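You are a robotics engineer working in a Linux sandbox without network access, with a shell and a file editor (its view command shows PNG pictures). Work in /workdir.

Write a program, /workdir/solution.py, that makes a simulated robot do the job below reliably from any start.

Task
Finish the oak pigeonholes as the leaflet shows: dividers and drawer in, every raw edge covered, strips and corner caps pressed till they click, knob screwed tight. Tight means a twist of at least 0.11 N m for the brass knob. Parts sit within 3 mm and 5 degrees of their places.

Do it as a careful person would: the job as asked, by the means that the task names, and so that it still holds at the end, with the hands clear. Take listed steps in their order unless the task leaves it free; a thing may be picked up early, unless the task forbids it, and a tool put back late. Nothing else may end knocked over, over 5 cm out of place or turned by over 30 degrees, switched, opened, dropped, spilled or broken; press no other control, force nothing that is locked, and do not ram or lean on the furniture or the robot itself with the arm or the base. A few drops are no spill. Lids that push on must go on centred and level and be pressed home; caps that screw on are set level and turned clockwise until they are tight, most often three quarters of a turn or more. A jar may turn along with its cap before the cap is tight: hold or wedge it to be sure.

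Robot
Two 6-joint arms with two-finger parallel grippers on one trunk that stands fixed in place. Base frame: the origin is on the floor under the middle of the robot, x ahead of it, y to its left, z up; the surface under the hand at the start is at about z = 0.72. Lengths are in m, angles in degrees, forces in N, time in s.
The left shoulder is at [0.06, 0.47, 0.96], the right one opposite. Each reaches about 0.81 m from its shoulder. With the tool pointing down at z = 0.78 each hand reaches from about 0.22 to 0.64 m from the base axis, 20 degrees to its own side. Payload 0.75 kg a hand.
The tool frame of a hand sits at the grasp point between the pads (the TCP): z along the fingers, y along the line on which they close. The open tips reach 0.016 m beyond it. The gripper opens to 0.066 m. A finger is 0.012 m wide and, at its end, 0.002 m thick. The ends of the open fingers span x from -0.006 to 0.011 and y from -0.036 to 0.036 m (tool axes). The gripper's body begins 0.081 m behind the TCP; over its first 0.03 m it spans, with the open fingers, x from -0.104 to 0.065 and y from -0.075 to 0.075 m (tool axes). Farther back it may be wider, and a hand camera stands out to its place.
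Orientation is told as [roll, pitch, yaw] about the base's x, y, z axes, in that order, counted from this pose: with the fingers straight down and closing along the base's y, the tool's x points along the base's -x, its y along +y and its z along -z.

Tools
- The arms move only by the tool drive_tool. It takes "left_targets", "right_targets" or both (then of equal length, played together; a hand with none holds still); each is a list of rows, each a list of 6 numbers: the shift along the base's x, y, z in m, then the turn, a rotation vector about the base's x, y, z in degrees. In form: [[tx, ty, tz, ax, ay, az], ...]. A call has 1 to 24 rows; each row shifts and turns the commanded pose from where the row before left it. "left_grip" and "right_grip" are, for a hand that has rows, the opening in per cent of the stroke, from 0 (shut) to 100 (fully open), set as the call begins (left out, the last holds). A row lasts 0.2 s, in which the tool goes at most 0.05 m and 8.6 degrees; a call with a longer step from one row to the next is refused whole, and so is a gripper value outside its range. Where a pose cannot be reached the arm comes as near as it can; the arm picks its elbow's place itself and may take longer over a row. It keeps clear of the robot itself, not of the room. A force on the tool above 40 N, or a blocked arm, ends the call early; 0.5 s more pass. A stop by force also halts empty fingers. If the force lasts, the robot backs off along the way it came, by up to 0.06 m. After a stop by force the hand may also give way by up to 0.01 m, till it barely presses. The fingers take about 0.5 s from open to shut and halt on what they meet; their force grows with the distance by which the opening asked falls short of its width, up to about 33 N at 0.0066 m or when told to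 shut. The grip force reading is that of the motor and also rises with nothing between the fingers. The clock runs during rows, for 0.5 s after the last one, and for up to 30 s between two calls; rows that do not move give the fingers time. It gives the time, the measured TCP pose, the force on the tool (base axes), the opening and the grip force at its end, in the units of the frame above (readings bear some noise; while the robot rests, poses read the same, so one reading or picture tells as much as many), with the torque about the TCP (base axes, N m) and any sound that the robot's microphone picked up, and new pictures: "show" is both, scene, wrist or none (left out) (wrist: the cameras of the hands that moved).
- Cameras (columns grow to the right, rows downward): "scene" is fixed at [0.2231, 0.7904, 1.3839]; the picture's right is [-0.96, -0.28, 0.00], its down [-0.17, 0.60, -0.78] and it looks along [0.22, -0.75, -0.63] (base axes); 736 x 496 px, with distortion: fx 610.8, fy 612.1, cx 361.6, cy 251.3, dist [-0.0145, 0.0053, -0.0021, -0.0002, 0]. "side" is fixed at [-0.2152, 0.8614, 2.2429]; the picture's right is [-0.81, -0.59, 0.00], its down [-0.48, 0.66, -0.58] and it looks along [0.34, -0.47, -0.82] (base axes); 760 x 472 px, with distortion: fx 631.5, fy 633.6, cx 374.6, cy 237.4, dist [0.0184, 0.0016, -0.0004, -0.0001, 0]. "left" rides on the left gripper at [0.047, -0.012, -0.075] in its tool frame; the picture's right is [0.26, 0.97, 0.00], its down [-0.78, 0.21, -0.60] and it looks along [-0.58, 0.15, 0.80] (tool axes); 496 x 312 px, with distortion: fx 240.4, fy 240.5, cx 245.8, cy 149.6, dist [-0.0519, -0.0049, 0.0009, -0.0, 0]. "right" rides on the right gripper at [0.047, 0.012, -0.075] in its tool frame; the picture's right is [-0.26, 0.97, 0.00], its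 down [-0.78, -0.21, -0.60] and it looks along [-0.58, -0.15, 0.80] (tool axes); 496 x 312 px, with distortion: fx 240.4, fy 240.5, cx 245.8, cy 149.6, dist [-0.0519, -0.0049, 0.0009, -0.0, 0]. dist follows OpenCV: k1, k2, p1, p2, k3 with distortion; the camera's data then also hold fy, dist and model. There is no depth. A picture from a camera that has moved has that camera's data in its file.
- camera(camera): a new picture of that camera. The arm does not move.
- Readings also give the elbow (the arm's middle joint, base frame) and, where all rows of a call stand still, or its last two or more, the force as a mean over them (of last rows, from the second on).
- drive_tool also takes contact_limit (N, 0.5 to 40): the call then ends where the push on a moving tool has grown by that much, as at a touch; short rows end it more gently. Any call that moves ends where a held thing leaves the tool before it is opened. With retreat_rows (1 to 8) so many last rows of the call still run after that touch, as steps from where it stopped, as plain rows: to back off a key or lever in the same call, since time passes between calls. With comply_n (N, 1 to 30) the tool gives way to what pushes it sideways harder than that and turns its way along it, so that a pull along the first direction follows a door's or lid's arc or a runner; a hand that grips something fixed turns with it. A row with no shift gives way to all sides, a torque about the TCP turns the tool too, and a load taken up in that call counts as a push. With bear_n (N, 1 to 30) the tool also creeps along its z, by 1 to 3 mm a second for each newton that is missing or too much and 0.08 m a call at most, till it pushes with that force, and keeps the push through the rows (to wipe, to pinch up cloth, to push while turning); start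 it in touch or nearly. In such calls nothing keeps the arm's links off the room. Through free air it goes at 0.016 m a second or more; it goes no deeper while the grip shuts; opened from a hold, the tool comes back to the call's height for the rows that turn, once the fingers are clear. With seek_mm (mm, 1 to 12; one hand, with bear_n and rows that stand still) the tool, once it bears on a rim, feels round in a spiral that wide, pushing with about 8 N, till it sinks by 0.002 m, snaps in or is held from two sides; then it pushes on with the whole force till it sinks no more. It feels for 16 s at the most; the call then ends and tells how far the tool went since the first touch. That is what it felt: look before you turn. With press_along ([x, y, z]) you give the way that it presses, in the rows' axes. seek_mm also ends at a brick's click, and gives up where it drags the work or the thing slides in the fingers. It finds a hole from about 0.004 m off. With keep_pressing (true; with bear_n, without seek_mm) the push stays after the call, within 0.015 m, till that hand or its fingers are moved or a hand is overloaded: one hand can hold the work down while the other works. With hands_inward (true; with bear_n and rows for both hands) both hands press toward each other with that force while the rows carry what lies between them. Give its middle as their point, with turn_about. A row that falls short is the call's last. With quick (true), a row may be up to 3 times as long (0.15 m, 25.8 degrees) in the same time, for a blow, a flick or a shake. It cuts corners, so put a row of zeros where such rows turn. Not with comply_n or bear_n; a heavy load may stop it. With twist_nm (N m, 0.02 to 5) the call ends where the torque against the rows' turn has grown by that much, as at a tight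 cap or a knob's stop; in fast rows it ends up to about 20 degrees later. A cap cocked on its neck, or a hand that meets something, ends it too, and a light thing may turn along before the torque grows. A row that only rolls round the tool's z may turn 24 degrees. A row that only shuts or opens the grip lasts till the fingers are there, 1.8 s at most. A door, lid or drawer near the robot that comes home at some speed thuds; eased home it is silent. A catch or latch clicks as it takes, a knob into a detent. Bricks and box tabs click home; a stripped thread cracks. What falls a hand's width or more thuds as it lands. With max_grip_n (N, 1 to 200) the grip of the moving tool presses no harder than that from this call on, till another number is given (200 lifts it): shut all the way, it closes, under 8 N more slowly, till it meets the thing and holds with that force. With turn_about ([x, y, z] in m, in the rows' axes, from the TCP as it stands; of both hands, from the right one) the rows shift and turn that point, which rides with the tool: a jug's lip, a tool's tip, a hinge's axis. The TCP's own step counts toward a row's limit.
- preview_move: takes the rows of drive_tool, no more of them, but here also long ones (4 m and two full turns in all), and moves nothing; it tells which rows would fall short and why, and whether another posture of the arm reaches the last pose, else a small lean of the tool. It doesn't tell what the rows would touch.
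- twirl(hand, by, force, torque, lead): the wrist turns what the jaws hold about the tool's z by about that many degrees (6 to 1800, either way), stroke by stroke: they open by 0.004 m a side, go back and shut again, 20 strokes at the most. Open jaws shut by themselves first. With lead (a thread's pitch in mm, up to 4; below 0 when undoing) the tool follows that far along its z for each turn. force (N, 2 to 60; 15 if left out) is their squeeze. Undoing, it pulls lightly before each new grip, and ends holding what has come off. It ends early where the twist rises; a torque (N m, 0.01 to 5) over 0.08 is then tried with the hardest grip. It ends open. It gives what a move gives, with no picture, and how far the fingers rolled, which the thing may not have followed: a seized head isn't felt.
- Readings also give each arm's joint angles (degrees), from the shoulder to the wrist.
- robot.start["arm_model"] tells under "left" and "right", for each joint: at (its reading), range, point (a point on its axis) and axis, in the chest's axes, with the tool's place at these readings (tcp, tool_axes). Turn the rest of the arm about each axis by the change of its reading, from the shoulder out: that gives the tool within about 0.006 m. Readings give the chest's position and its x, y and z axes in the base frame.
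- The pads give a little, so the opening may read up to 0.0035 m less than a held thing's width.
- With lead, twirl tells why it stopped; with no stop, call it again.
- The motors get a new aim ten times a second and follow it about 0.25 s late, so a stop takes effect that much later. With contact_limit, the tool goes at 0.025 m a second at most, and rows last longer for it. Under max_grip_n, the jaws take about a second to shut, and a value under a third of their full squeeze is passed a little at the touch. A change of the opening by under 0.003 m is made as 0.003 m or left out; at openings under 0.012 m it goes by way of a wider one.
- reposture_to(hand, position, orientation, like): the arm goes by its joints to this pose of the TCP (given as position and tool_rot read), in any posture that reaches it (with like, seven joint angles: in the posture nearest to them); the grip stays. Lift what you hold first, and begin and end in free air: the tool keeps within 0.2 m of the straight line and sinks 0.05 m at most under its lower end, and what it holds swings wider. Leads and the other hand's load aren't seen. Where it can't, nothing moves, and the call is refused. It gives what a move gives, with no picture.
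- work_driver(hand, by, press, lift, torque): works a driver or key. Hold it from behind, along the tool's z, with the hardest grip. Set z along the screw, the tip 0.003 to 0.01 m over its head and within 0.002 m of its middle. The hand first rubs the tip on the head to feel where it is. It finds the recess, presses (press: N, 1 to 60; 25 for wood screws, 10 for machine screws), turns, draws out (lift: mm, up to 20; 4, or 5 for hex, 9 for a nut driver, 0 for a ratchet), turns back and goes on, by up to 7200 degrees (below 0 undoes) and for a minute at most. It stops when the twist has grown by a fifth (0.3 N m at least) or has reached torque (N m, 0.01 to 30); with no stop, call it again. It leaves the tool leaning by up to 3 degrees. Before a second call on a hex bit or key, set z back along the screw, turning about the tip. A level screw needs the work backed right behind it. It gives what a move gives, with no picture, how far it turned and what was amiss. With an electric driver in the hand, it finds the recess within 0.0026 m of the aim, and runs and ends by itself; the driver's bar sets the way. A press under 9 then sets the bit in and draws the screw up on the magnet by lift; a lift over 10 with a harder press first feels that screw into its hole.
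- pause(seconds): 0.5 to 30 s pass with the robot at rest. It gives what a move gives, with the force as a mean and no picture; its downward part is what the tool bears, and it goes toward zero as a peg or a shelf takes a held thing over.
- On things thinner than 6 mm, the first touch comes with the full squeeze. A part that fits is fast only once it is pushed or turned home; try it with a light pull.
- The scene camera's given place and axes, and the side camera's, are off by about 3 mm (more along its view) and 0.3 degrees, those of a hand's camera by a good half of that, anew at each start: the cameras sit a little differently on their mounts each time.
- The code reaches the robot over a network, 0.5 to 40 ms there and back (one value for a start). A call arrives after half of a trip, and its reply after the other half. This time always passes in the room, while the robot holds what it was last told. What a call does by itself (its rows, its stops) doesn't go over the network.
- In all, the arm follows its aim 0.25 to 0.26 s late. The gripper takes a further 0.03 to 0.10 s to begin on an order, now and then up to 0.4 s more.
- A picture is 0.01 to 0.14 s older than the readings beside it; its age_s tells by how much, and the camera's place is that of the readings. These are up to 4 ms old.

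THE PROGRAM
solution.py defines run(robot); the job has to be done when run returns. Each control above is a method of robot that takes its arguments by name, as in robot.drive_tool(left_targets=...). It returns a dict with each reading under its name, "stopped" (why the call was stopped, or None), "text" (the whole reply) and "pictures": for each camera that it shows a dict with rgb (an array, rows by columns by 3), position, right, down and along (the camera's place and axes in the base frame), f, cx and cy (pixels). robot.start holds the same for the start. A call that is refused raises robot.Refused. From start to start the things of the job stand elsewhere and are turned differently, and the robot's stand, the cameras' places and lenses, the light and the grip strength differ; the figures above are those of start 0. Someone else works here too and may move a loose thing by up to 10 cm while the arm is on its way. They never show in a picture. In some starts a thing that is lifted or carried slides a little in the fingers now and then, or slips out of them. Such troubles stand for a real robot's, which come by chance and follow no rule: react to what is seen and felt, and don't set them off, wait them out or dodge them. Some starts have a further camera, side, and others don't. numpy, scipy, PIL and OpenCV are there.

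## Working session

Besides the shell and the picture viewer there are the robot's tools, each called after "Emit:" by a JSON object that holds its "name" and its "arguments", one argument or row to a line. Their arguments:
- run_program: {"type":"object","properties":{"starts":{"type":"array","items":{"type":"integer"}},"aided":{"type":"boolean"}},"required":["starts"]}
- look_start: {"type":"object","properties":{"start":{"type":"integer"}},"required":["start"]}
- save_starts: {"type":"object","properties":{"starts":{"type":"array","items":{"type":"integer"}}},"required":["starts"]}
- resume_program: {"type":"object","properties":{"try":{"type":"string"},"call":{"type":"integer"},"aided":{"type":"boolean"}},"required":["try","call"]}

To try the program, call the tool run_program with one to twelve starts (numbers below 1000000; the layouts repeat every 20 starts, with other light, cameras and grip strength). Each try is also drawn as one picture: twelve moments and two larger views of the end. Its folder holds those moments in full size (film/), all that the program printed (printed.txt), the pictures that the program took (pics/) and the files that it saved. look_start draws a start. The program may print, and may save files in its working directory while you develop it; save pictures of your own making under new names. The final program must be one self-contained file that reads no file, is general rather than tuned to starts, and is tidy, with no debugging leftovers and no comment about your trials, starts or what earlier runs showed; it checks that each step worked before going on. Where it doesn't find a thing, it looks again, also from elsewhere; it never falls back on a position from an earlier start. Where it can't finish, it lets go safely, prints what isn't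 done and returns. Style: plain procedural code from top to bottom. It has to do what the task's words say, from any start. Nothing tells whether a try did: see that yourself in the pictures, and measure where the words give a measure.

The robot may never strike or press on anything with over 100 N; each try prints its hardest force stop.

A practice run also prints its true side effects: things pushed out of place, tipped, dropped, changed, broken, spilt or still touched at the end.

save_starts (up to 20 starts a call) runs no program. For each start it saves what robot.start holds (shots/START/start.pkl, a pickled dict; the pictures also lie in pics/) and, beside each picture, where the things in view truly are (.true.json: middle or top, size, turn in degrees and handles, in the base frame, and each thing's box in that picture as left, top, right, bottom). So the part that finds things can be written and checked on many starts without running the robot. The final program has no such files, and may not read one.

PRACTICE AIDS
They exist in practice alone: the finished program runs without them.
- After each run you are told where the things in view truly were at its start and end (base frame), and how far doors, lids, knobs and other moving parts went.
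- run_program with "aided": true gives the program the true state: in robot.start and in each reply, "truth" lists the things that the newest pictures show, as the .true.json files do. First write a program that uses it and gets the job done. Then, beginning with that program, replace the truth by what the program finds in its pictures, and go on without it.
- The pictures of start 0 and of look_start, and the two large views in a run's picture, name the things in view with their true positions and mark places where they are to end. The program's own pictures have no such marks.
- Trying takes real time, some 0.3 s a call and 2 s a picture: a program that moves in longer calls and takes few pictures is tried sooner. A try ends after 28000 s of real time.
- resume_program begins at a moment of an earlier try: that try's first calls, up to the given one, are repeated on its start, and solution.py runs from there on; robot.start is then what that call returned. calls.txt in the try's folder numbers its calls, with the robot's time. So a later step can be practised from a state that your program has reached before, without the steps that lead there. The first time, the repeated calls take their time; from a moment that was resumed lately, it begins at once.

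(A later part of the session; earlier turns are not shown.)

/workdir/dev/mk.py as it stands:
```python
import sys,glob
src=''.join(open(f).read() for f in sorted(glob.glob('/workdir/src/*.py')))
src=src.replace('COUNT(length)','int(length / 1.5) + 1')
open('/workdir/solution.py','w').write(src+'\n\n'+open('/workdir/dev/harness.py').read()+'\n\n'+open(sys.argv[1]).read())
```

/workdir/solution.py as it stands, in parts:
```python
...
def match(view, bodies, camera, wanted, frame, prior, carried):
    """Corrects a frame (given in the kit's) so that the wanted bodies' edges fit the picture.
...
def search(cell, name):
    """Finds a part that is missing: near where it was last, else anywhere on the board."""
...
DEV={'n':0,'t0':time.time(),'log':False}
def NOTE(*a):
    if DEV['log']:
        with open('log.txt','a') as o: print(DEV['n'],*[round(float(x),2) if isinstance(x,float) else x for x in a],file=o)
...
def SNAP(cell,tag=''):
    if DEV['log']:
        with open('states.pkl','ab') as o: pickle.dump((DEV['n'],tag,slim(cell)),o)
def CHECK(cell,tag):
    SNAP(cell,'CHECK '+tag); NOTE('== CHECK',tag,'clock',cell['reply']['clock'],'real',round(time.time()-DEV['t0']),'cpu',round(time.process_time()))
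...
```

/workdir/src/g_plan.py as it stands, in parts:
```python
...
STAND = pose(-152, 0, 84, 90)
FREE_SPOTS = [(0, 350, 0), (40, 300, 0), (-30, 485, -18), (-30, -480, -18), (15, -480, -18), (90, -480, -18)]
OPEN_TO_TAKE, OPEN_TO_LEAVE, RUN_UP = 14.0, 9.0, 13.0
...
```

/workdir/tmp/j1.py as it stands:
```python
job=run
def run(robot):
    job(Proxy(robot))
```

```bash
cd /workdir; sed -n 1,420p src/h_job.py
```

```text
# ---------------------------------------------------------------- getting about and looking

TRAVEL_HEIGHT = 135.0
PARKED = {"left": tool_at((-90, 330, 210), 0), "right": tool_at((-90, -330, 210), 0)}
CARCASS_PLAY = spread(0.6, 0.6, 0.1, 0.02, 0.02, 0.15)
IN_NEST = spread(0.4, 0.4, 0.15, 0.2, 0.2, 0.6)
ASTRAY = spread(3, 3, 0.3, 0.2, 0.2, 3)


def travel_pose(cell, arm, T):
    """The pose above T at which the hand and its load pass over everything, drawn in if that is far out."""
    lowest = apply(T, TIP)[2]
    if arm["held"]:
        part = cell["parts"][arm["held"]]
        lowest = min(lowest, apply(T @ arm["grasp"], (0, 0, -part["foot"][2]))[2],
                     apply(T @ arm["grasp"], part["shape"]["points"])[:, 2].min() + 10)
    T = raised(T, max(TRAVEL_HEIGHT - lowest, 0))
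    way = to_shoulder(arm, T)
    return pose(*way[:2] * max(1 - 578 / np.linalg.norm(way), 0)) @ T


def ways_to(cell, arm, target):
    """Lists of poses up, across and down to the target: straight, then by detours, then joint by joint."""
    up, over = travel_pose(cell, arm, tool_pose(arm)), travel_pose(cell, arm, target)
    yield [up, over, target]
    for higher, (gone, turned) in product((0, 70), ((0.8, 0), (0.2, 1))):
        yield [up, raised(shifted(up, gap(over, up) * np.repeat((gone, turned), 3)), higher), over, target]
    swing = np.linspace(joints_for(arm, up, arm["joints"])[0], posture_for(arm, over)[0], 9)[1:-1]
    yield [up, *(travel_pose(cell, arm, tool_pose({**arm, "joints": joints})) for joints in swing), over, target]


def way_to(cell, arm, target):
    """A way to the target on which the wrist neither straightens nor runs out of turn, or None."""
    for way in ways_to(cell, arm, target):
        try:
            joint_path(arm, way, 35, 7)
        except Trouble:
            continue
        return way
    return None


def travel(cell, arm, target, **options):
    """Takes the hand over everything to the target."""
    for _ in range(3):
        way = way_to(cell, arm, target)
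        if way is None:
            break
        move(cell, arm, *way, **options)
        if np.linalg.norm(gap(target, tool_pose(arm))[:3]) < 12:
            return
    raise Trouble(f"the {arm['hand']} hand doesn't get to {np.round(target[:3, 3])}")


def is_parked(arm):
    return np.linalg.norm(gap(PARKED[arm["hand"]], tool_pose(arm))[:3]) < 30


def call_up(cell, hand):
    """Gives one arm, with the other parked out of its way."""
    for other, arm in cell["arms"].items():
        if other != hand and not is_parked(arm):
            travel(cell, arm, PARKED[other])
    cell["arms"][hand]["cov"][BASE, BASE] += CARCASS_PLAY
    return cell["arms"][hand]


def look(cell, arm, at_carcass=False):
    """Takes a picture and corrects the hand and its load by it; gives the view, or None if nothing fitted."""
    view, held = picture_from(cell, arm), {one["held"] for one in cell["arms"].values()}
    known = [name for name in cell["bodies"] if name not in cell["loose"] | held]
    good = at_carcass and locate_hand(cell, arm, view, ["carcass"] + cell["fitted"])
    good = good or locate_hand(cell, arm, view, known)
    if arm["held"]:
        locate_held(cell, arm, view)
    SNAP(cell)
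    return view if good else None


def see_part(cell, arm, view, name, prior):
    """Corrects a part's pose from a hand's view: True if it is there, False if not, None if it is out of sight."""
    T, fitted, shown = fit_body(cell["bodies"], view, tool_pose(arm) @ arm["mount"], name, cell["bodies"][name][1], prior)
    NOTE("see", name, gap(T, cell["bodies"][name][1]), fitted, shown)
    if shown < 12:
        return None
    if fitted > 0.45 * shown:
        place_body(cell, name, T)
    return fitted > (0.45 if name in cell["loose"] else 0.25) * shown


# ---------------------------------------------------------------- searching for a part

NEAR, FAR = np.array([-31.0, 0.0, 66.0]), np.array([-95.0, 0.0, 200.0])
BOARD_SPOTS = [(0, -280), (0, 280), (0, -60), (0, 60), (0, -480), (0, 480)]
OUT_OF_SIGHT = pose(z=-500)


def survey(cell, point, sight, spins, tilts):
    """Views of a point from several sides, each with the point at the given place in the tool's frame."""
    arm = call_up(cell, "left" if point[1] > 0 else "right")
    heading = np.degrees(np.arctan2(*-to_shoulder(arm, tool_at(point, 0))[1::-1]))
    for spin in spins:
        for back, tilt, lean in product((1, 1.6), tilts, (0, 15, 30, -15, 45)):
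            spot = pose(*point, heading, -lean) @ pose(yaw=spin, pitch=-tilt) @ DOWN @ pose(*-back * sight)
            if (reaches(arm, spot) and all(hand_is_clear(cell["bodies"], raised(spot, z), 66, berth=9) for z in (0, 25, 50))
                    and way_to(cell, arm, spot)):
                travel(cell, arm, spot, grip=66)
                view = look(cell, arm)
                if view:
                    yield view, tool_pose(arm) @ arm["mount"]
                break


def search_standing(cell, part, centre, facing):
    """Looks about a spot for a divider or the drawer, which may have been moved but still stands."""
    name = part["name"]
    for view, camera in survey(cell, (*centre, part["foot"][2]), FAR, (0, -50, 50), (0,)):
        found, most = None, 20
        for T in [part["nest"], *likely_poses(view, camera, part["shape"], pose(*centre, part["foot"][2]), 130, 5)]:
            T, fitted, shown = fit_body(cell["bodies"], view, camera, name, T, ASTRAY)
            NOTE("search", name, to_step(T), fitted, shown)
            merit = fitted * (1.15 if T[:3, 0] @ facing > 0 else 1.0)
            if fitted > 0.55 * shown and merit > most:
                found, most = T, merit
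        if found is not None:
            return found
    return None


def places_for(cell, part):
    """The slots or holes that a small part fits into."""
    return [other[key] for other in cell["parts"].values() if other["size"] == part["size"] for key in ("nest", "home")]


def search_fallen(cell, part, centre):
    """Looks about a spot for a strip, a cap or the knob, first from afar and then from close by."""
    def clues(*how):
        return [add_clues(view, camera, cell["bodies"], part) for view, camera in survey(cell, *how)]

    for _ in range(2):
        wide = clues((*centre, 40), FAR, (0, -70, 70), (0,))
        if len(wide) < 2:
            return None
        rough, odds = rough_pose(wide, part, centre, 220)
        NOTE("rough", part["name"], to_step(rough), odds, len(wide))
        if odds < 0.5:
            return None
        close = clues(rough[:3, 3], NEAR, (0, -70, -140, 70, 140), (22, 0))
        if part["size"][0] > 100:
            ends = apply(rough, [(side * (part["size"][0] / 2 - 12), 0, 0) for side in (-1, 1)])
            close += clues(ends[ends[:, 0].argmin()], NEAR, (110, 0, -110), (22, 0))
        rough = rough_pose(wide + close, part, rough[:2, 3], 30 + part["size"][0] / 2)[0]
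        T = fallen_pose(wide + close, cell["bodies"], part, rough, places_for(cell, part))
        odds = evidence(close, part, T)
        NOTE("fallen", part["name"], T[:3, 3], Rotation.from_matrix(T[:3, :3]).as_euler("ZYX", degrees=True), odds, len(close))
        if odds is not None and odds > 0.15:
            return T
    return None


def search(cell, name):
    """Finds a part that is missing: near where it was last, else anywhere on the board."""
    part, last = cell["parts"][name], cell["bodies"][name][1]
    cell["loose"].add(name)
    place_body(cell, name, OUT_OF_SIGHT)
    for centre in [last[:2, 3]] + sorted(BOARD_SPOTS, key=lambda spot: np.linalg.norm(spot - last[:2, 3])):
        small = part["kind"] in SMALL
        T = search_fallen(cell, part, centre) if small else search_standing(cell, part, centre, last[:3, 0])
        if T is not None:
            break
    else:
        place_body(cell, name, last)
        raise Trouble(f"the {name} is nowhere to be seen")
    # A strip that has dropped into a slot sits exactly there.
    for place, turn in product(places_for(cell, part) if part["kind"] == "strip" else (), part["turns"]):
        if np.all(np.abs(to_step(inv(place @ pose(yaw=turn)) @ T)) < (2.5, 2.5, 2, 20, 1.5, 1.5)):
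            T = place @ pose(yaw=turn)
            cell["loose"].discard(name)
    place_body(cell, name, T)
    CHECK(cell, "found " + name)


def shows(cell, arm, view, part, least):
    """Whether a hand's view has at least so much evidence of a small part at its pose, or can't see that spot."""
    clues = add_clues(view, tool_pose(arm) @ arm["mount"], without(cell["bodies"], part["name"]), part)
    odds = evidence([clues], part, cell["bodies"][part["name"]][1])
    NOTE("shows", part["name"], odds)
    return odds is None or odds > least


def is_in_place(cell, arm, part):
    """Looks whether a small part that the hand has just left is still there; searches for it if not."""
    name, T = part["name"], cell["bodies"][part["name"]][1]
    view = look(cell, arm, True)
    if not view or shows(cell, arm, view, part, 0.3):
        return True
    search(cell, name)
    off = to_step(inv(T) @ cell["bodies"][name][1])
    return np.linalg.norm(off[:3]) < 3 and cell["bodies"][name][1][2, 2] > 0.96


# ---------------------------------------------------------------- taking a part

GRASP_PLAY = {None: (0.5, 0.3, 0.4, 1.2, 1.0, 0.8), "strip": (0.5, 0.3, 0.4, 1.2, 0.25, 0.8),
              "drawer": (0.5, 0.7, 0.4, 3.0, 1.0, 0.8)}
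PAD_GIVE = 1.2


def still_there(cell, arm, name):
    """Looks whether the part, and the loose things about it, are where they were thought to be."""
    view = look(cell, arm)
    if not view:
        return True
    for other in [name] + sorted(cell["loose"] - cell["checked"] - {name}):
        if lies_fallen(cell, other):
            gone = not shows(cell, arm, view, cell["parts"][other], 0.0)
        else:
            gone = see_part(cell, arm, view, other, ASTRAY if other in cell["loose"] else IN_NEST) is False
        if gone:
            search(cell, other)
            cell["checked"].add(other)
            return False
    return True


def grips(arm, plan, tolerance):
    """Whether the shut fingers are as far apart as the part is wide."""
    return abs(arm["width"] + PAD_GIVE - plan["width"]) < tolerance


def hold(cell, arm, part, plan, doubt):
    """Notes how the part sits in the shut fingers, which centre it and turn it square to their faces."""
    name = part["name"]
    off = to_step(pose(*-TIP) @ inv(tool_pose(arm)) @ cell["bodies"][name][1] @ inv(plan["grasp"]) @ pose(*TIP))
    arm["grasp"] = arm["grasped"] = pose(*TIP) @ from_step(off * (1, 0, 1, 0, 1, 0)) @ pose(*-TIP) @ plan["grasp"]
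    arm["held"], arm["play"] = name, doubt ** 2 * spread(*GRASP_PLAY.get(part["kind"], GRASP_PLAY[None]))
    cell["loose"].discard(name)
    cell["checked"].clear()


def take(cell, arm, part, plan):
    """Picks the part up; tells whether that worked."""
    name, fallen = part["name"], lies_fallen(cell, part["name"])

    def above(height):
        T = cell["bodies"][name][1] @ inv(plan["grasp"])
        return pose(*height * np.cross(T[:3, 1], np.cross((0, 0, 1), T[:3, 1]))) @ T

    high = above(plan["depth"] + 35)
    travel(cell, arm, raised(high, max(115 - apply(high, TIP)[2], 0)), grip=plan["opening"])
    for height, stride in ((plan["depth"] + 14, 15), (0, 7)):
        if not still_there(cell, arm, name):
            return False
        move(cell, arm, above(height), stride=stride)
    look(cell, arm)
    if np.linalg.norm(gap(above(0), tool_pose(arm))[:3]) > 1.0:
        move(cell, arm, above(0))
    for deeper in (0.3, 0.8, 1.3):
        if gap(tool_pose(arm), above(0))[2] > 0.5:
            move(cell, arm, above(-deeper))
    if np.linalg.norm(gap(above(0), tool_pose(arm))[:3]) > 6:
        raise Trouble(f"the {arm['hand']} hand doesn't get to the {name}")
    set_grip(cell, arm, 0)
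    NOTE("grip", name, arm["width"], "of", plan["width"], gap(tool_pose(arm), above(0)))
    square = grips(arm, plan, 1.0 if fallen else 1.4)
    askew = fallen and arm["width"] > 2 and hand_is_clear(without(cell["bodies"], name), tool_pose(arm), arm["width"], 0.2)
    if not (square or askew):
        set_grip(cell, arm, plan["opening"])
        move(cell, arm, above(plan["depth"] + 20), stride=10)
        if part["kind"] in SMALL:
            search(cell, name)
        return False
    hold(cell, arm, part, plan, 2.5 if fallen else 1)
    move(cell, arm, raised(tool_pose(arm), 20), stride=5)
    if not square:
        raise Trouble(f"the {name} sits askew in the fingers")
    return True


def push(cell, part, plan):
    """Pushes a fallen part along with the shut fingertips, and finds it again."""
    arm, start, end = call_up(cell, plan["hand"]), plan["tool"], pose(*plan["shift"]) @ plan["tool"]
    travel(cell, arm, raised(start, 50), grip=0)
    if not still_there(cell, arm, part["name"]):
        return
    move(cell, arm, raised(start, 20), stride=10)
    look(cell, arm)
    move(cell, arm, start, stride=5)
    move(cell, arm, end, stride=4)
    NOTE("pushed", gap(tool_pose(arm), end), cell["reply"][arm["hand"] + "_force"])
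    move(cell, arm, raised(shifted(end, np.r_[-4 * plan["shift"] / np.linalg.norm(plan["shift"]), 0, 0, 0]), 30), stride=6)
    search(cell, part["name"])


# ---------------------------------------------------------------- handing a part over

MEETING_SPOTS = np.array(list(product((-130, -60), (-90, 0, 90), (210, 250, 290))), float)
STAND_OFF = 70.0
IN_OTHER_HAND = spread(1.2, 1, 1.2, 1, 3, 1)


def meeting_pose(cell, part, giving, taking):
    """A pose of the part in mid-air at which both hands hold it with ease and both cameras see the carcass, or None."""
    poses = np.tile(np.eye(4), (len(MEETING_SPOTS), 1500, 1, 1))
    poses[..., :3, :3], poses[..., :3, 3] = Rotation.random(1500, 0).as_matrix(), MEETING_SPOTS[:, None]
    poses = poses.reshape(-1, 4, 4)
    cost, apart = 99.0 * (poses[:, 2, 3] - np.abs(poses[:, 2, 0]) * part["size"][0] / 2 < TRAVEL_HEIGHT), 0
    for plan in giving, taking:
        arm, tools = cell["arms"][plan["hand"]], poses @ inv(plan["grasp"])
        wrists, cameras = tools[:, :3, :3] @ WRIST + tools[:, :3, 3], tools @ arm["mount"]
        shoulder = apply(arm["base"], arm["geometry"]["points"][1])
        sight = (0, 0, RIM) - cameras[:, :3, 3]
        cost += 6 * (1 - np.sum(sight * cameras[:, :3, 2], 1) / np.linalg.norm(sight, axis=1))
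        cost += ((np.linalg.norm(wrists - shoulder, axis=1) - 440) / 120) ** 2
        cost += 99 * (wrists[:, 2] < 200)
        apart += wrists[:, 1] * np.sign(shoulder[1])
    cost += 99 * (apart < WRISTS_APART)
    giver, taker = cell["arms"][giving["hand"]], cell["arms"][taking["hand"]]
    for index in np.argsort(cost)[:min(np.sum(cost < 9), 600)]:
        giver_at, taker_at = (poses[index] @ inv(plan["grasp"]) for plan in (giving, taking))
        if (all(reaches(arm, T) and reaches(arm, T @ pose(z=-STAND_OFF)) and hand_is_clear(cell["bodies"], raised(T, -25), 40)
                for arm, T in ((giver, giver_at), (taker, taker_at)))
                and way_to(cell, giver, giver_at) and way_to(cell, taker, taker_at @ pose(z=-STAND_OFF))):
            NOTE("meet", cost[index], to_step(poses[index]))
            return poses[index]
    return None


def close_on_held(cell, giver, taker, plan):
    """Brings the open fingers round the part that the other hand holds and shuts them; tells whether they have it."""
    def before(distance):
        return cell["bodies"][giver["held"]][1] @ inv(plan["grasp"]) @ pose(z=-distance)

    for distance in (22, 0):
        view = look(cell, taker)
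        grasp, fitted, shown = fit_held(cell, giver, view, giver["grasp"], IN_OTHER_HAND) if view else (None, 0, 0)
        NOTE("offered", to_step(pose(*-TIP) @ grasp @ inv(giver["grasp"]) @ pose(*TIP)) if view else None, fitted, shown)
        if fitted > max(0.45 * shown, 6):
            giver["grasp"] = grasp
            place_body(cell, giver["held"], tool_pose(giver) @ grasp)
        elif distance == 0 and fitted < 0.3 * shown:
            break
        move(cell, taker, before(distance), stride=8)
    else:
        look(cell, taker)
        for _ in range(2):
            if np.linalg.norm(gap(before(0), tool_pose(taker))[:3]) > 1.0:
                move(cell, taker, before(0))
        set_grip(cell, taker, 0)
        NOTE("taken over", taker["width"], gap(tool_pose(taker), before(0)))
        if grips(taker, plan, 1.4):
            return True
        set_grip(cell, taker, plan["width"] + OPEN_TO_TAKE)
    move(cell, taker, before(STAND_OFF), stride=10)
    return False


def hand_over(cell, part, giving, taking):
    """Passes the held part to the other hand."""
    giver, taker = cell["arms"][giving["hand"]], cell["arms"][taking["hand"]]
    move(cell, giver, travel_pose(cell, giver, tool_pose(giver)))
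    look(cell, giver)
    meeting = meeting_pose(cell, part, {**giving, "grasp": giver["grasp"]}, taking)
    if meeting is None:
        raise Trouble(f"the hands can't meet to turn the {part['name']} over")
    travel(cell, giver, meeting @ inv(giver["grasp"]))
    look(cell, giver)
    offered = cell["bodies"][part["name"]][1] @ inv(taking["grasp"])
    travel(cell, taker, offered @ pose(z=-STAND_OFF), grip=taking["width"] + OPEN_TO_TAKE)
    if not any(close_on_held(cell, giver, taker, taking) for _ in range(2)):
        raise Trouble(f"the {taker['hand']} hand doesn't get hold of the {part['name']}")
    hold(cell, taker, part, taking, 2.5)
    giver["held"] = None
    set_grip(cell, giver, giving["width"] + OPEN_TO_TAKE)
    move(cell, giver, tool_pose(giver) @ pose(z=-STAND_OFF), stride=10)
    travel(cell, giver, PARKED[giver["hand"]])
    look(cell, taker)


# ---------------------------------------------------------------- putting a part in

SHIFTS = [(0, 0), (-1.2, -0.6), (0.8, 0.8), (-1.5, 0.8), (1, -1.2), (-2.5, -1.5), (0, 0), (-1, 1.5), (-3, 0)]
DETOURS = [(0, 0, 0), (0.4, 1.2, 0), (0.8, 2, 0), (0, -1.2, 0), (0.8, 1.2, 0.4), (0.8, 1.2, -0.4), (1.6, 2.8, 0),
           (-0.8, 0.6, 0), (0, -2.2, 0)]


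def entry_tool(arm, part, plan, *where):
    return entry_pose(part, plan, *where) @ inv(arm["grasp"])


def guide(cell, arm, part, plan, where, force, **options):
    """Leads the held part toward an entry pose while its foot pushes with a force (toward the corner, and up)."""
    force = (plan["seat"] @ pose(yaw=plan["yaw"]))[:3, :3] @ np.multiply(force, (*plan["lead"], 1))
    foot = apply(arm["grasp"], (apply(inv(arm["grasp"]), TIP)[0], 0, -part["foot"][2]))
    bear(cell, arm, (entry_tool(arm, part, plan, *where), force), point=foot, **options)
    NOTE("guide", np.array(where, float), to_step(inv(entry_pose(part, plan, 0, 0, 0)) @ cell["bodies"][part["name"]][1]), cell["reply"][arm["hand"] + "_force"])


def depth_in(cell, part, plan):
    """How deep the held part's foot is in its hole: a panel's at its higher end, else at the middle."""
    length, _, depth = part["foot"]
    ends = [(s * length / 2 * (part["kind"] != "strip"), 0, -depth) for s in (-1, 1)]
    ends = apply(cell["bodies"][part["name"]][1], ends)
    return plan["seat"][2, 3] - depth + part["travel"] - ends[:, 2].max()


def off_middle(cell, part, plan):
    """How far the held part's foot lies off the middle of its hole, toward the leading corner, and its skew."""
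    foot = pose(z=-part["foot"][2], yaw=plan["yaw"])
    off = to_step(inv(plan["seat"] @ foot) @ cell["bodies"][part["name"]][1] @ foot)
    return np.r_[off[:2] * plan["lead"], off[5]]


def enter(cell, arm, part, plan, shift):
    """Sets a corner of the tilted foot into the hole, slides it into the hole's corner and stands the part up."""
    short = shift - np.array(part["short"])
    move(cell, arm, entry_tool(arm, part, plan, *short, 20, 1, 1), stride=12)
    look(cell, arm, True)
```

```bash
cd /workdir; sed -n 421,820p src/h_job.py; cat dev/harness.py
```

```text
    move(cell, arm, entry_tool(arm, part, plan, *short, 6 + 4 * (part["kind"] == "strip"), 1, 1), stride=5)
    for x, y, z, dip, roll, force in part["entry"]:
        where = short[0] if x is None else x, short[1] if y is None else y, z, dip, roll
        guide(cell, arm, part, plan, where, force, stride=1.5, turn=1.2)
    if part["kind"] == "strip":
        return rock_in(cell, arm, part, plan)
    NOTE("level", part["name"], depth_in(cell, part, plan))
    if depth_in(cell, part, plan) < part["entered"][0]:
        return False
    lower(cell, arm, part, plan, min(part["loose"], 11), 3)
    look(cell, arm, True)
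    NOTE("entered", part["name"], depth_in(cell, part, plan))
    return depth_in(cell, part, plan) > part["entered"][1]


def rock_in(cell, arm, part, plan):
    """Rocks the held strip across its slot, so that it drops in; tells whether the slot holds it from both sides."""
    for _ in range(3):
        play = 0.0
        for side in (1, -1):
            guide(cell, arm, part, plan, (1, 2.3 * side, -part["loose"]), (0.8, 1.2 * side, -3), stride=1.5)
            play += side * off_middle(cell, part, plan)[1]
        NOTE("rocked", part["name"], play, off_middle(cell, part, plan), depth_in(cell, part, plan))
        if abs(off_middle(cell, part, plan)[1]) > 4.5:
            break
        if play < 2.8 and depth_in(cell, part, plan) > 3.2:
            guide(cell, arm, part, plan, (0, 0, -part["loose"]), (0, 0, -2))
            return True
    return False


def lower(cell, arm, part, plan, goal, tries):
    """Lets the part down its hole to a depth; where it catches, it is eased up, looked at and led a little aside."""
    aside, caught = np.zeros(3), 0
    while caught < tries and depth_in(cell, part, plan) < goal - 1.5:
        depth = depth_in(cell, part, plan)
        if caught and depth > 12:
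            guide(cell, arm, part, plan, (0, 0.5, -max(depth - 4, 11)), (0, 0, 1.5))
            arm["cov"][BASE, BASE] += CARCASS_PLAY
            look(cell, arm, True)
            aside = np.array([0, 0.5, 0])
        # A long panel runs truest along the side that leads.
        detour = DETOURS[(caught + (part["size"][0] > 100 and 9 < depth < 20)) % len(DETOURS)]
        detour = np.multiply(detour, min(part["size"][1] / 16, part["loose"] / 12, 1))
        miss = np.clip(off_middle(cell, part, plan) - aside, (-2, -2, -0.5), (2, 2, 0.5))
        aside = detour - 0.5 * miss * (1, 1, part["loose"] > 20)
        aim = min(depth + (6 if depth < 24 or caught else 25), goal + 0.5)
        push = 1 if depth < 9 else 2 * (caught > 2 and depth > 24)
        guide(cell, arm, part, plan, (*aside[:2], -aim, 0, 0, aside[2]), (0, 0, -push), stride=5)
        caught = caught + 1 if depth_in(cell, part, plan) < depth + 0.4 * (aim - depth) else 0
    return caught < tries


def has_clicked(cell):
    """Whether one more catch has taken than had before the part at hand was put in."""
    return cell["clicks"] > cell["clicks before"]


def press_held(cell, arm, part, plan):
    """Presses the held part harder and harder until it clicks; tells whether it is well down in its hole."""
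    for force in (8, 12, 16) if part["kind"] == "cap" else (9, 14, 20):
        if not has_clicked(cell):
            guide(cell, arm, part, plan, (0, 0, -part["travel"]), (0, 0, -force))
    depth = depth_in(cell, part, plan)
    NOTE("pressed", part["name"], has_clicked(cell), off_middle(cell, part, plan), depth)
    guide(cell, arm, part, plan, (0, 0, -max(depth, part["travel"])), (0, 0, -2))
    return has_clicked(cell) or depth > part["travel"] - 2.5


def pressing_pose(arm, point):
    """The tool's pose with the edge of its fingertips on a point, leaning no more than the arm's reach demands."""
    way = -to_shoulder(arm, tool_at(point, 0))
    for lean in range(10, 50, 5):
        T = pose(*point, np.degrees(np.arctan2(way[1], way[0])), -lean) @ DOWN @ pose(*-TIP_EDGE)
        if np.linalg.norm(to_shoulder(arm, T)) < EASY_REACH:
            break
    return T


def press_home(cell, hand, part, seat):
    """Presses on the part's top with the shut fingers; tells whether it clicked or, if it has no catch, is down."""
    arm, clicks = call_up(cell, hand), part["kind"] in CLICKING
    for along in {"strip": (0, 0.3, -0.3), "cap": (0,), "drawer": (0.15, -0.15)}[part["kind"]]:
        spot = pressing_pose(arm, apply(seat, (along * part["size"][0], 0, 0)))
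        travel(cell, arm, raised(spot, 22), grip=0)
        look(cell, arm, True)
        move(cell, arm, raised(spot, 3), stride=6)
        for force in (10, 15, 21, 27) if clicks else (3, 7, 12):
            bear(cell, arm, (spot, (0, 0, -force)), point=TIP_EDGE)
            NOTE("press", force, gap(tool_pose(arm), spot), cell["reply"][arm["hand"] + "_force"])
            height = gap(tool_pose(arm), spot)[2]
            home, beside = (has_clicked(cell), height > 5.5) if clicks else (height < 1.8, False)
            if home or beside:
                break
        bear(cell, arm, (raised(spot, 2), (0, 0, 0)), (raised(spot, 18), (0, 0, 0)), point=TIP_EDGE, stride=6)
        if home or beside:
            return home
    return False


def leave(cell, arm, part, plan):
    """Opens the fingers and lifts the hand off the part."""
    widths = part["size"][1] + np.array([26, 18, OPEN_TO_LEAVE])
    others = without(cell["bodies"], part["name"])
    set_grip(cell, arm, next((width for width in widths if hand_is_clear(others, tool_pose(arm), width)), widths[-1]))
    arm["held"] = None
    place_body(cell, part["name"], raised(plan["seat"], (part["travel"] - part["loose"]) * (part["kind"] in SMALL)))
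    move(cell, arm, raised(tool_pose(arm), plan["depth"] + 14), stride=10)


def stand_down(cell, arm, part, plan):
    """Stands the held part on the board."""
    travel(cell, arm, raised(plan["seat"], 100) @ inv(arm["grasp"]))
    for height, stride in ((25, 15), (5, 6)):
        look(cell, arm)
        move(cell, arm, raised(plan["seat"], height) @ inv(arm["grasp"]), stride=stride)
    bear(cell, arm, (raised(plan["seat"], -1) @ inv(arm["grasp"]), (0, 0, -1)))
    leave(cell, arm, part, plan)
    cell["loose"].add(part["name"])


def seat_held(cell, arm, part, plan):
    """Takes the part that has entered its hole as far down as it is to go; tells whether it may be let go."""
    if part["loose"] > 20:
        if not lower(cell, arm, part, plan, part["loose"], 20) and depth_in(cell, part, plan) < part["loose"] - 5:
            raise Trouble(f"the {part['name']} sticks")
        for push in (2, 0) if part["kind"] == "divider" else (0,):
            guide(cell, arm, part, plan, (0, 0, -part["loose"]), (0, 0, -push))
    elif part["kind"] in CLICKING and plan["final"]:
        return press_held(cell, arm, part, plan) or part["kind"] == "strip"
    elif part["kind"] == "cap":
        guide(cell, arm, part, plan, (0, 0, -4.5), (0, 0, 0))
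    return True


def insert(cell, arm, part, plan):
    """Puts the held part into the plan's seat and leaves it there."""
    arm["cov"][BASE, BASE] += CARCASS_PLAY
    travel(cell, arm, travel_pose(cell, arm, entry_tool(arm, part, plan, 0, 0, 20, 1, 1)))
    look(cell, arm, True)
    for shift in SHIFTS:
        if enter(cell, arm, part, plan, shift) and seat_held(cell, arm, part, plan):
            return leave(cell, arm, part, plan)
        guide(cell, arm, part, plan, (0, 0, 15), (0, 0, 0), stride=4)
    raise Trouble(f"the {part['name']} doesn't go in")


def lay_down(cell, arm, part, lie):
    """Lays the held part on clear ground and looks afresh how it lies."""
    look(cell, call_up(cell, arm["hand"]))
    place = plan_lay_down(cell, arm, part, lie)
    NOTE("LAY DOWN", part["name"], to_step(place))
    stand_down(cell, arm, part, {"seat": place, "depth": 14})
    search(cell, part["name"])


def let_go(cell, arm):
    """Frees a hand and lifts it; a part that it holds aloft is first set down on the board."""
    part = cell["parts"].get(arm["held"])
    if part and apply(cell["bodies"][part["name"]][1], part["shape"]["points"])[:, 2].min() > RIM + 2:
        seats = (pose(*STAND[:2, 3], part["foot"][2], yaw) for yaw in (90, -90))
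        seat = min(seats, key=lambda T: strain(arm, T @ inv(arm["grasp"])))
        stand_down(cell, call_up(cell, arm["hand"]), part, {"seat": seat, "depth": part["depths"][0]})
    arm["held"] = None
    if arm["width"] > 1 and cell["reply"][arm["hand"] + "_grasp_force"] > 3:
        set_grip(cell, arm, arm["width"] + OPEN_TO_LEAVE)
    if not is_parked(arm):
        move(cell, arm, travel_pose(cell, arm, raised(tool_pose(arm), 45)), stride=15)


def take_home(cell, part, lifting, plan):
    """Lifts a part and puts it where the plan says; a small one that gives trouble is laid down for a new try."""
    arm, lie = call_up(cell, lifting["hand"]), cell["bodies"][part["name"]][1]
    try:
        if not take(cell, arm, part, lifting):
            return None
        if plan:
            if lifting is not plan:
                hand_over(cell, part, lifting, plan)
            cell["clicks before"] = cell["clicks"]
            (stand_down if plan["place"] is STAND else insert)(cell, cell["arms"][plan["hand"]], part, plan)
            return plan
    except Slipped:
        raise
    except Trouble as trouble:
        if part["kind"] not in SMALL:
            raise
        print(f"Trying anew, as {trouble}.")
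    holder = next((one for one in cell["arms"].values() if one["held"]), None)
    if holder:
        lay_down(cell, holder, part, lie if holder is arm else plan["seat"])
    else:
        arm["failed"].append(lie @ inv(lifting["grasp"]))
    return None


def carry(cell, part):
    """Takes the part a leg of its way home; gives the plan by which it was put down, or None if it didn't get there."""
    name = part["name"]
    lifting, plan = plan_legs(cell, part, cell["bodies"][name][1])
    pushing = lies_fallen(cell, name) and not is_handy(lifting, plan) and plan_push(cell, part)
    if pushing:
        NOTE("PLAN PUSH", name, pushing["hand"], pushing["shift"], to_step(pushing["tool"]))
        return push(cell, part, pushing)
    if not lifting:
        raise Trouble(f"no hand can take the {name} to its place")
    NOTE("PLAN", name, lifting["hand"], lifting["cost"], apply(inv(lifting["grasp"]), TIP), lifting["grasp"][2, :3], plan and (plan["hand"], plan["final"]))
    return take_home(cell, part, lifting, plan)


def is_home(cell, part, plan):
    """Makes sure of a part that has just been put down; one that has clicked into a like part's place stays there."""
    if part["kind"] in CLICKING and has_clicked(cell):
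        twin = next(other for other in cell["parts"].values() if other["home"] is plan["place"])
        twin["home"], part["home"] = part["home"], twin["home"]
        return True
    if not plan["final"] or part["kind"] == "divider":
        return plan["final"]
    if part["kind"] == "knob":
        return is_in_place(cell, cell["arms"][plan["hand"]], part)
    if not press_home(cell, plan["hand"], part, plan["seat"]):
        raise Trouble(f"the {part['name']} doesn't go down when pressed")
    return True


def fit_part(cell, part):
    """Takes a part home, leg by leg; after a trouble it is let go and looked for afresh."""
    name, troubles, lost = part["name"], 0, False
    for _ in range(12):
        try:
            if lost:
                for arm in cell["arms"].values():
                    let_go(cell, arm)
                search(cell, name)
                lost = False
            plan = carry(cell, part)
            if plan and is_home(cell, part, plan):
                place_body(cell, name, plan["seat"])
                cell["loose"].discard(name)
                cell["fitted"].append(name)
                return
            CHECK(cell, "staged " + name)
        except Trouble as trouble:
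            troubles, lost = troubles + 1, True
            if troubles > 3:
                raise
            print(f"Looking for the {name} afresh, as {trouble}.")
            NOTE("TROUBLE", trouble)
    raise Trouble(f"the {name} doesn't get home")


def nearest_hand(cell, T):
    return min(cell["arms"], key=lambda hand: np.linalg.norm(to_shoulder(cell["arms"][hand], T @ DOWN)))


def press_popped(cell):
    """Presses the strips and caps once more if a catch was heard to let go again."""
    clicking = [cell["parts"][name] for name in cell["fitted"] if cell["parts"][name]["kind"] in CLICKING]
    for part in reversed(clicking):
        if cell["clicks"] < len(clicking):
            cell["clicks before"] = cell["clicks"]
            press_home(cell, nearest_hand(cell, part["home"]), part, part["home"])
    if cell["clicks"] < len(clicking):
        print("A strip or cap may have come out of its catch.")


# ---------------------------------------------------------------- the knob

STROKE, KNOB_OPENING = 176.0, 38.0
FREE_TURN = 5.75 * 360
TIGHT_READING = 0.25


def roll(cell, arm, angle, pace, sink=0.0, **options):
    """Turns the last joint alone, with the aim lowered by some mm meanwhile; gives the angle turned and the reply."""
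    start, before = arm["aim"], arm["joints"][5]
    aims = [raised(start, -sink) @ pose(yaw=yaw) for yaw in np.linspace(0, angle, int(np.ceil(abs(angle) / pace)) + 1)]
    reply = send(cell, arm, aims + [start @ pose(yaw=angle)], **options)
    return abs(arm["joints"][5] - before), reply


def nip_up(cell, arm):
    """Turns the gripped knob degree by degree; tells whether the twist rose to that of a tight knob."""
    twists = []
    for _ in range(30):
        twists.append(roll(cell, arm, 1.0, 1.0)[1][arm["hand"] + "_ft_torque"][2])
        NOTE("nip", arm["joints"][5], twists[-1])
        if twists[-1] > TIGHT_READING or np.sum(np.array(twists) > 0.8 * TIGHT_READING) > 7:
            return True
    return False


def tighten_knob(cell):
    """Turns the knob clockwise stroke by stroke, slowly toward the end of its thread, until it is tight."""
    home = cell["parts"]["knob"]["home"]

    def tool(yaw, height):
        return pose(*home[:2, 3], RIM + STRIP_HEAD + height, yaw) @ DOWN @ pose(z=-TIP[2])

    arm = call_up(cell, nearest_hand(cell, home))
    ahead = np.degrees(np.arctan2(*-to_shoulder(arm, tool(0, 0))[1::-1]))
    travel(cell, arm, tool(ahead, 45), grip=KNOB_OPENING + 8)
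    look(cell, arm, True)
    move(cell, arm, tool(ahead + STROKE / 2, 45))
    total, tight = 0.0, False
    for _ in range(26):
        start = tool(ahead + STROKE / 2, max(12 - total / 600, 8.5))
        look(cell, arm, True)
        for _ in range(3):
            if np.any(np.abs(gap(start, tool_pose(arm))[:3]) > (1.3, 1.3, 3)):
                move(cell, arm, start, stride=8)
        set_grip(cell, arm, 0)
        NOTE("knob gripped", total, arm["width"], gap(tool_pose(arm), start), cell["reply"][arm["hand"] + "_ft_torque"])
        if arm["width"] < 20:
            raise Trouble("the knob is not on the drawer")
        before, free = arm["joints"][5], FREE_TURN - total
        angle, pace, twist = (min(free, STROKE), 8, 0.15) if free > 20 else (STROKE - 30, 2, 0.08)
        turned, reply = roll(cell, arm, angle, pace, 3.0, twist_nm=twist)
        NOTE("knob turned", turned, arm["width"], gap(tool_pose(arm), start), cell["reply"][arm["hand"] + "_ft_torque"], reply["stopped"])
        total += turned
        tight = bool(reply["stopped"]) and nip_up(cell, arm)
        set_grip(cell, arm, KNOB_OPENING)
        if tight:
            break
        roll(cell, arm, -abs(arm["joints"][5] - before), 8)
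    move(cell, arm, raised(tool_pose(arm), 40), stride=10)
    move(cell, arm, tool(ahead, 45))
    view = look(cell, arm, True)
    if view:
        see_part(cell, arm, view, "knob", spread(0.6, 0.6, 3, 0.5, 0.5, 0.5))
    if not tight or cell["bodies"]["knob"][1][2, 3] > home[2, 3] + 4.5:
        raise Trouble("the knob doesn't screw down tight")


# ---------------------------------------------------------------- the job

def find_start(cell):
    """Finds the kit with the fixed cameras, then each hand with its own."""
    pictures = {name: picture for name, picture in cell["reply"]["pictures"].items() if name not in cell["arms"]}
    for swing in (0, -30, 25, None):
        kits = (find_kit(cell["bodies"], picture) for picture in pictures.values())
        kit = next((kit for kit in kits if kit is not None), None)
        if kit is not None:
            break
        if swing is None:
            raise Trouble("the kit is nowhere to be seen")
        for arm in cell["arms"].values():
            move(cell, arm, forward(arm["geometry"], np.array([swing, 0, 85, 0, 85, swing]))[0])
        pictures = {name: cell["robot"].camera(camera=name)["pictures"][name] for name in pictures}
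    for arm in cell["arms"].values():
        arm["base"] = inv(kit)
        move(cell, arm, PARKED[arm["hand"]])
    for (hand, arm), side in zip(cell["arms"].items(), (1, -1)):
        seen = 0
        for x, y, yaw in ((-120, 200, -30), (-90, 330, 0), (-130, 260, -15), (-60, 280, -50), (-90, 330, 0)):
            move(cell, arm, tool_at((x, side * y, 200), side * yaw))
            seen += look(cell, arm) is not None
            if seen == 2:
                break
        else:
            raise Trouble(f"the {hand} hand's camera doesn't find the kit")


def run(robot):
    parts = kit_parts()
    cell = {"robot": robot, "reply": robot.start, "clicks": 0, "clicks before": 0, "parts": parts, "bodies": kit_bodies(parts),
            "fitted": [], "loose": {"drawer"}, "checked": set(), "arms": {hand: new_arm(robot.start, hand) for hand in PARKED}}
    for hand, arm in cell["arms"].items():
        calibrate_mount(arm, robot.start["pictures"][hand])
    try:
        find_start(cell)
    except (Trouble, robot.Refused) as trouble:
        print(f"Nothing is done: {trouble}.")
        return
    try:
        for part in parts.values():
            if part["kind"] == "drawer":
                press_popped(cell)
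            fit_part(cell, part)
            CHECK(cell, part["name"])
        tighten_knob(cell)
        print("The pigeonholes are finished.")
    except (Trouble, robot.Refused) as trouble:
        missing = [name for name in parts if name not in cell["fitted"]]
        print(f"Stopped: {trouble}. Not done: {', '.join(missing + ['tightening the knob'])}.")
        CHECK(cell, "failed")
    for hand, arm in cell["arms"].items():
        try:
            let_go(cell, arm)
            travel(cell, arm, PARKED[hand])
        except (Trouble, robot.Refused) as trouble:
            print(f"The {hand} hand isn't clear: {trouble}.")
# dev-only: logging proxy, checkpoints
import pickle,time,copy,os,traceback
np.set_printoptions(precision=2,suppress=True,linewidth=250)
DEV={'n':0,'t0':time.time(),'log':False}
def NOTE(*a):
    if DEV['log']:
        with open('log.txt','a') as o: print(DEV['n'],*[round(float(x),2) if isinstance(x,float) else x for x in a],file=o)
class Proxy:
    def __init__(s,robot): s._r=robot; s.start=robot.start; s.Refused=robot.Refused; DEV['log']=True
    def __getattr__(s,name):
        f=getattr(s._r,name)
        def call(**k):
            r=f(**k); DEV['n']+=1
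            ex=[l for l in r['text'].split('\n') if not l.startswith(('left_','right_','chest','clock','left joints','right joints','stops so far'))]
            if ex and name!='camera': NOTE('***',name,ex)
            DEV['last']=r
            with open('replies.pkl','ab') as o: pickle.dump((DEV['n'],name,k,r),o)
            return r
        return call
def slim(cell):
    return copy.deepcopy({k:v for k,v in cell.items() if k not in('robot','reply','bodies','parts')})|{'poses':{n:b[1].copy() for n,b in cell['bodies'].items()}}
def SNAP(cell,tag=''):
    if DEV['log']:
        with open('states.pkl','ab') as o: pickle.dump((DEV['n'],tag,slim(cell)),o)
def CHECK(cell,tag):
    SNAP(cell,'CHECK '+tag); NOTE('== CHECK',tag,'clock',cell['reply']['clock'],'real',round(time.time()-DEV['t0']),'cpu',round(time.process_time()))
def stream(path):
    with open(path,'rb') as f:
        while True:
            try: yield pickle.load(f)
            except (EOFError,pickle.UnpicklingError): return
def fatten(s):
    parts=kit_parts(); B=kit_bodies(parts); cell=copy.deepcopy(s); poses=cell.pop('poses')
    cell.setdefault('checked',set()); [a.setdefault('failed',[]) for a in cell['arms'].values()]
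    cell['parts']=parts; cell['bodies']={n:(B[n][0],poses[n]) for n in poses}
    return cell
def RESUME(robot,run,call):
    import glob
    d=sorted(glob.glob(f'/workdir/runs/{run}*'))[0]
    s=[s for n,t,s in stream(d+'/states.pkl') if n==call][-1]
    cell=fatten(s); cell['robot']=Proxy(robot); cell['reply']=robot.start; DEV['n']=call
    return cell
def FRESH(robot):
    parts = kit_parts()
    cell = {"robot": Proxy(robot), "reply": robot.start, "clicks": 0, "clicks before": 0, "parts": parts, "bodies": kit_bodies(parts),
            "fitted": [], "loose": {"drawer"}, "checked": set(), "arms": {hand: new_arm(robot.start, hand) for hand in PARKED}}
    for hand, arm in cell["arms"].items():
        calibrate_mount(arm, robot.start["pictures"][hand])
    find_start(cell); CHECK(cell,'start')
    return cell
def START(): return int(os.getcwd().split('start')[-1])
def JOB(cell,only=None,knob=True):
    try:
        for name,part in cell['parts'].items():
            if name not in cell['fitted'] and (only is None or name in only):
                fit_part(cell,part); CHECK(cell,name)
        if knob: tighten_knob(cell); CHECK(cell,'tight')
    except Exception:
        NOTE('FAILED',traceback.format_exc()); print(traceback.format_exc()[-300:]); CHECK(cell,'failed')
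def DROP(cell,name,h,dx=0,dy=0,yaw=0,roll=0,pitch=0,fit=True):
    part=cell['parts'][name]
    try:
        plan=plan_carry(cell,part,cell['bodies'][name][1]) or next(lifting_plans(cell,part,cell['bodies'][name][1])); arm=call_up(cell,plan['hand'])
        try:
            if take(cell,arm,part,plan):
                T=raised(tool_pose(arm),h-20); move(cell,arm,T,shifted(T,(dx,dy,0,roll,pitch,yaw)))
                arm['held']=None; set_grip(cell,arm,66)
        except Slipped as e: NOTE('NATURAL SLIP'); arm['held']=None
        CHECK(cell,'dropped '+name)
        search(cell,name)
        if fit=='carry':
            for _ in range(6):
                if carry(cell,part): break
            else: raise Trouble('six tries')
            cell['fitted'].append(name); cell['loose'].discard(name); look(cell,max(cell['arms'].values(),key=lambda a:np.linalg.norm(gap(PARKED[a['hand']],tool_pose(a))[:3])),True)
            CHECK(cell,'OK '+name); print('ok',name)
        elif fit: fit_part(cell,part); CHECK(cell,'OK '+name); print('ok',name)
    except Exception:
        NOTE('FAILED',traceback.format_exc()); print(name,traceback.format_exc()[-70:]); CHECK(cell,'failed '+name)
        for hand,arm in cell['arms'].items():
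            try: arm['held']=None; set_grip(cell,arm,50); move(cell,arm,tool_pose(arm)@pose(z=-40)); travel(cell,arm,PARKED[hand])
            except Exception: NOTE('FAILED TO PARK',traceback.format_exc()); return False
    return True
def NO_DIVIDERS(cell):
    for n in list(cell['parts']):
        if n.endswith(('upright strip','divider strip')): del cell['parts'][n]
def REFIT(cell,name,look_first=True):
    try:
        if look_first: search(cell,name)
        fit_part(cell,cell['parts'][name]); CHECK(cell,'OK '+name); print('ok',name); return True
    except Exception:
        NOTE('FAILED',traceback.format_exc()); print(name,traceback.format_exc()[-200:]); CHECK(cell,'failed '+name)
def SWAP(cell,a,b):
    a,b=cell['parts'][a],cell['parts'][b]; a['home'],b['home']=b['home'],a['home']
```

```bash
cd /workdir; sed -i 's/FREE_SPOTS = \[(0, 350, 0), (40, 300, 0), /FREE_SPOTS = [(0, 365, 0), (50, 314, 0), /' src/g_plan.py; grep -n FREE_SPOTS src/g_plan.py; python3 dev/mk.py tmp/j1.py; python3 dev/undef.py; cat dev/undef.py
cat > dev/final.py <<'E'
import glob,re,ast,sys
src=''.join(open(f).read() for f in sorted(glob.glob('/workdir/src/*.py')))
src=''.join(l for l in src.splitlines(True) if not re.match(r'\s*(NOTE|SNAP|CHECK)\(',l))
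ast.parse(src)
assert not re.search(r'\b(NOTE|SNAP|CHECK|DEV)\b',src)
out=sys.argv[1] if len(sys.argv)>1 else '/workdir/solution.py'
open(out,'w').write(src)
print(out,len(src.splitlines()),'lines; longest',max(map(len,src.splitlines())))
E
python3 dev/final.py tmp/final.py; python3 dev/undef.py tmp/final.py
```

```text
12:FREE_SPOTS = [(0, 365, 0), (50, 314, 0), (-30, 485, -18), (-30, -480, -18), (15, -480, -18), (90, -480, -18)]
237:    for (x, y, ground), yaw in product(FREE_SPOTS, range(0, 360, 30)):
unused ['RESUME', 'FRESH', 'START', 'JOB', 'DROP', 'NO_DIVIDERS', 'REFIT', 'SWAP']
import sys,builtins,dis,types
src=open(sys.argv[1] if len(sys.argv)>1 else '/workdir/solution.py').read(); code=compile(src,'s','exec'); G={}; exec(code,G); used=set()
def walk(c):
    for i in dis.get_instructions(c):
        if i.opname in('LOAD_GLOBAL','LOAD_NAME'):
            used.add(i.argval)
            if i.opname=='LOAD_GLOBAL' and i.argval not in G and not hasattr(builtins,i.argval): print('undefined',i.argval,c.co_name)
    for k in c.co_consts:
        if isinstance(k,types.CodeType): walk(k)
walk(code); print('unused',[n for n in G if n not in used and not n.startswith('__')])
tmp/final.py 2177 lines; longest 133
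unused ['run']
```

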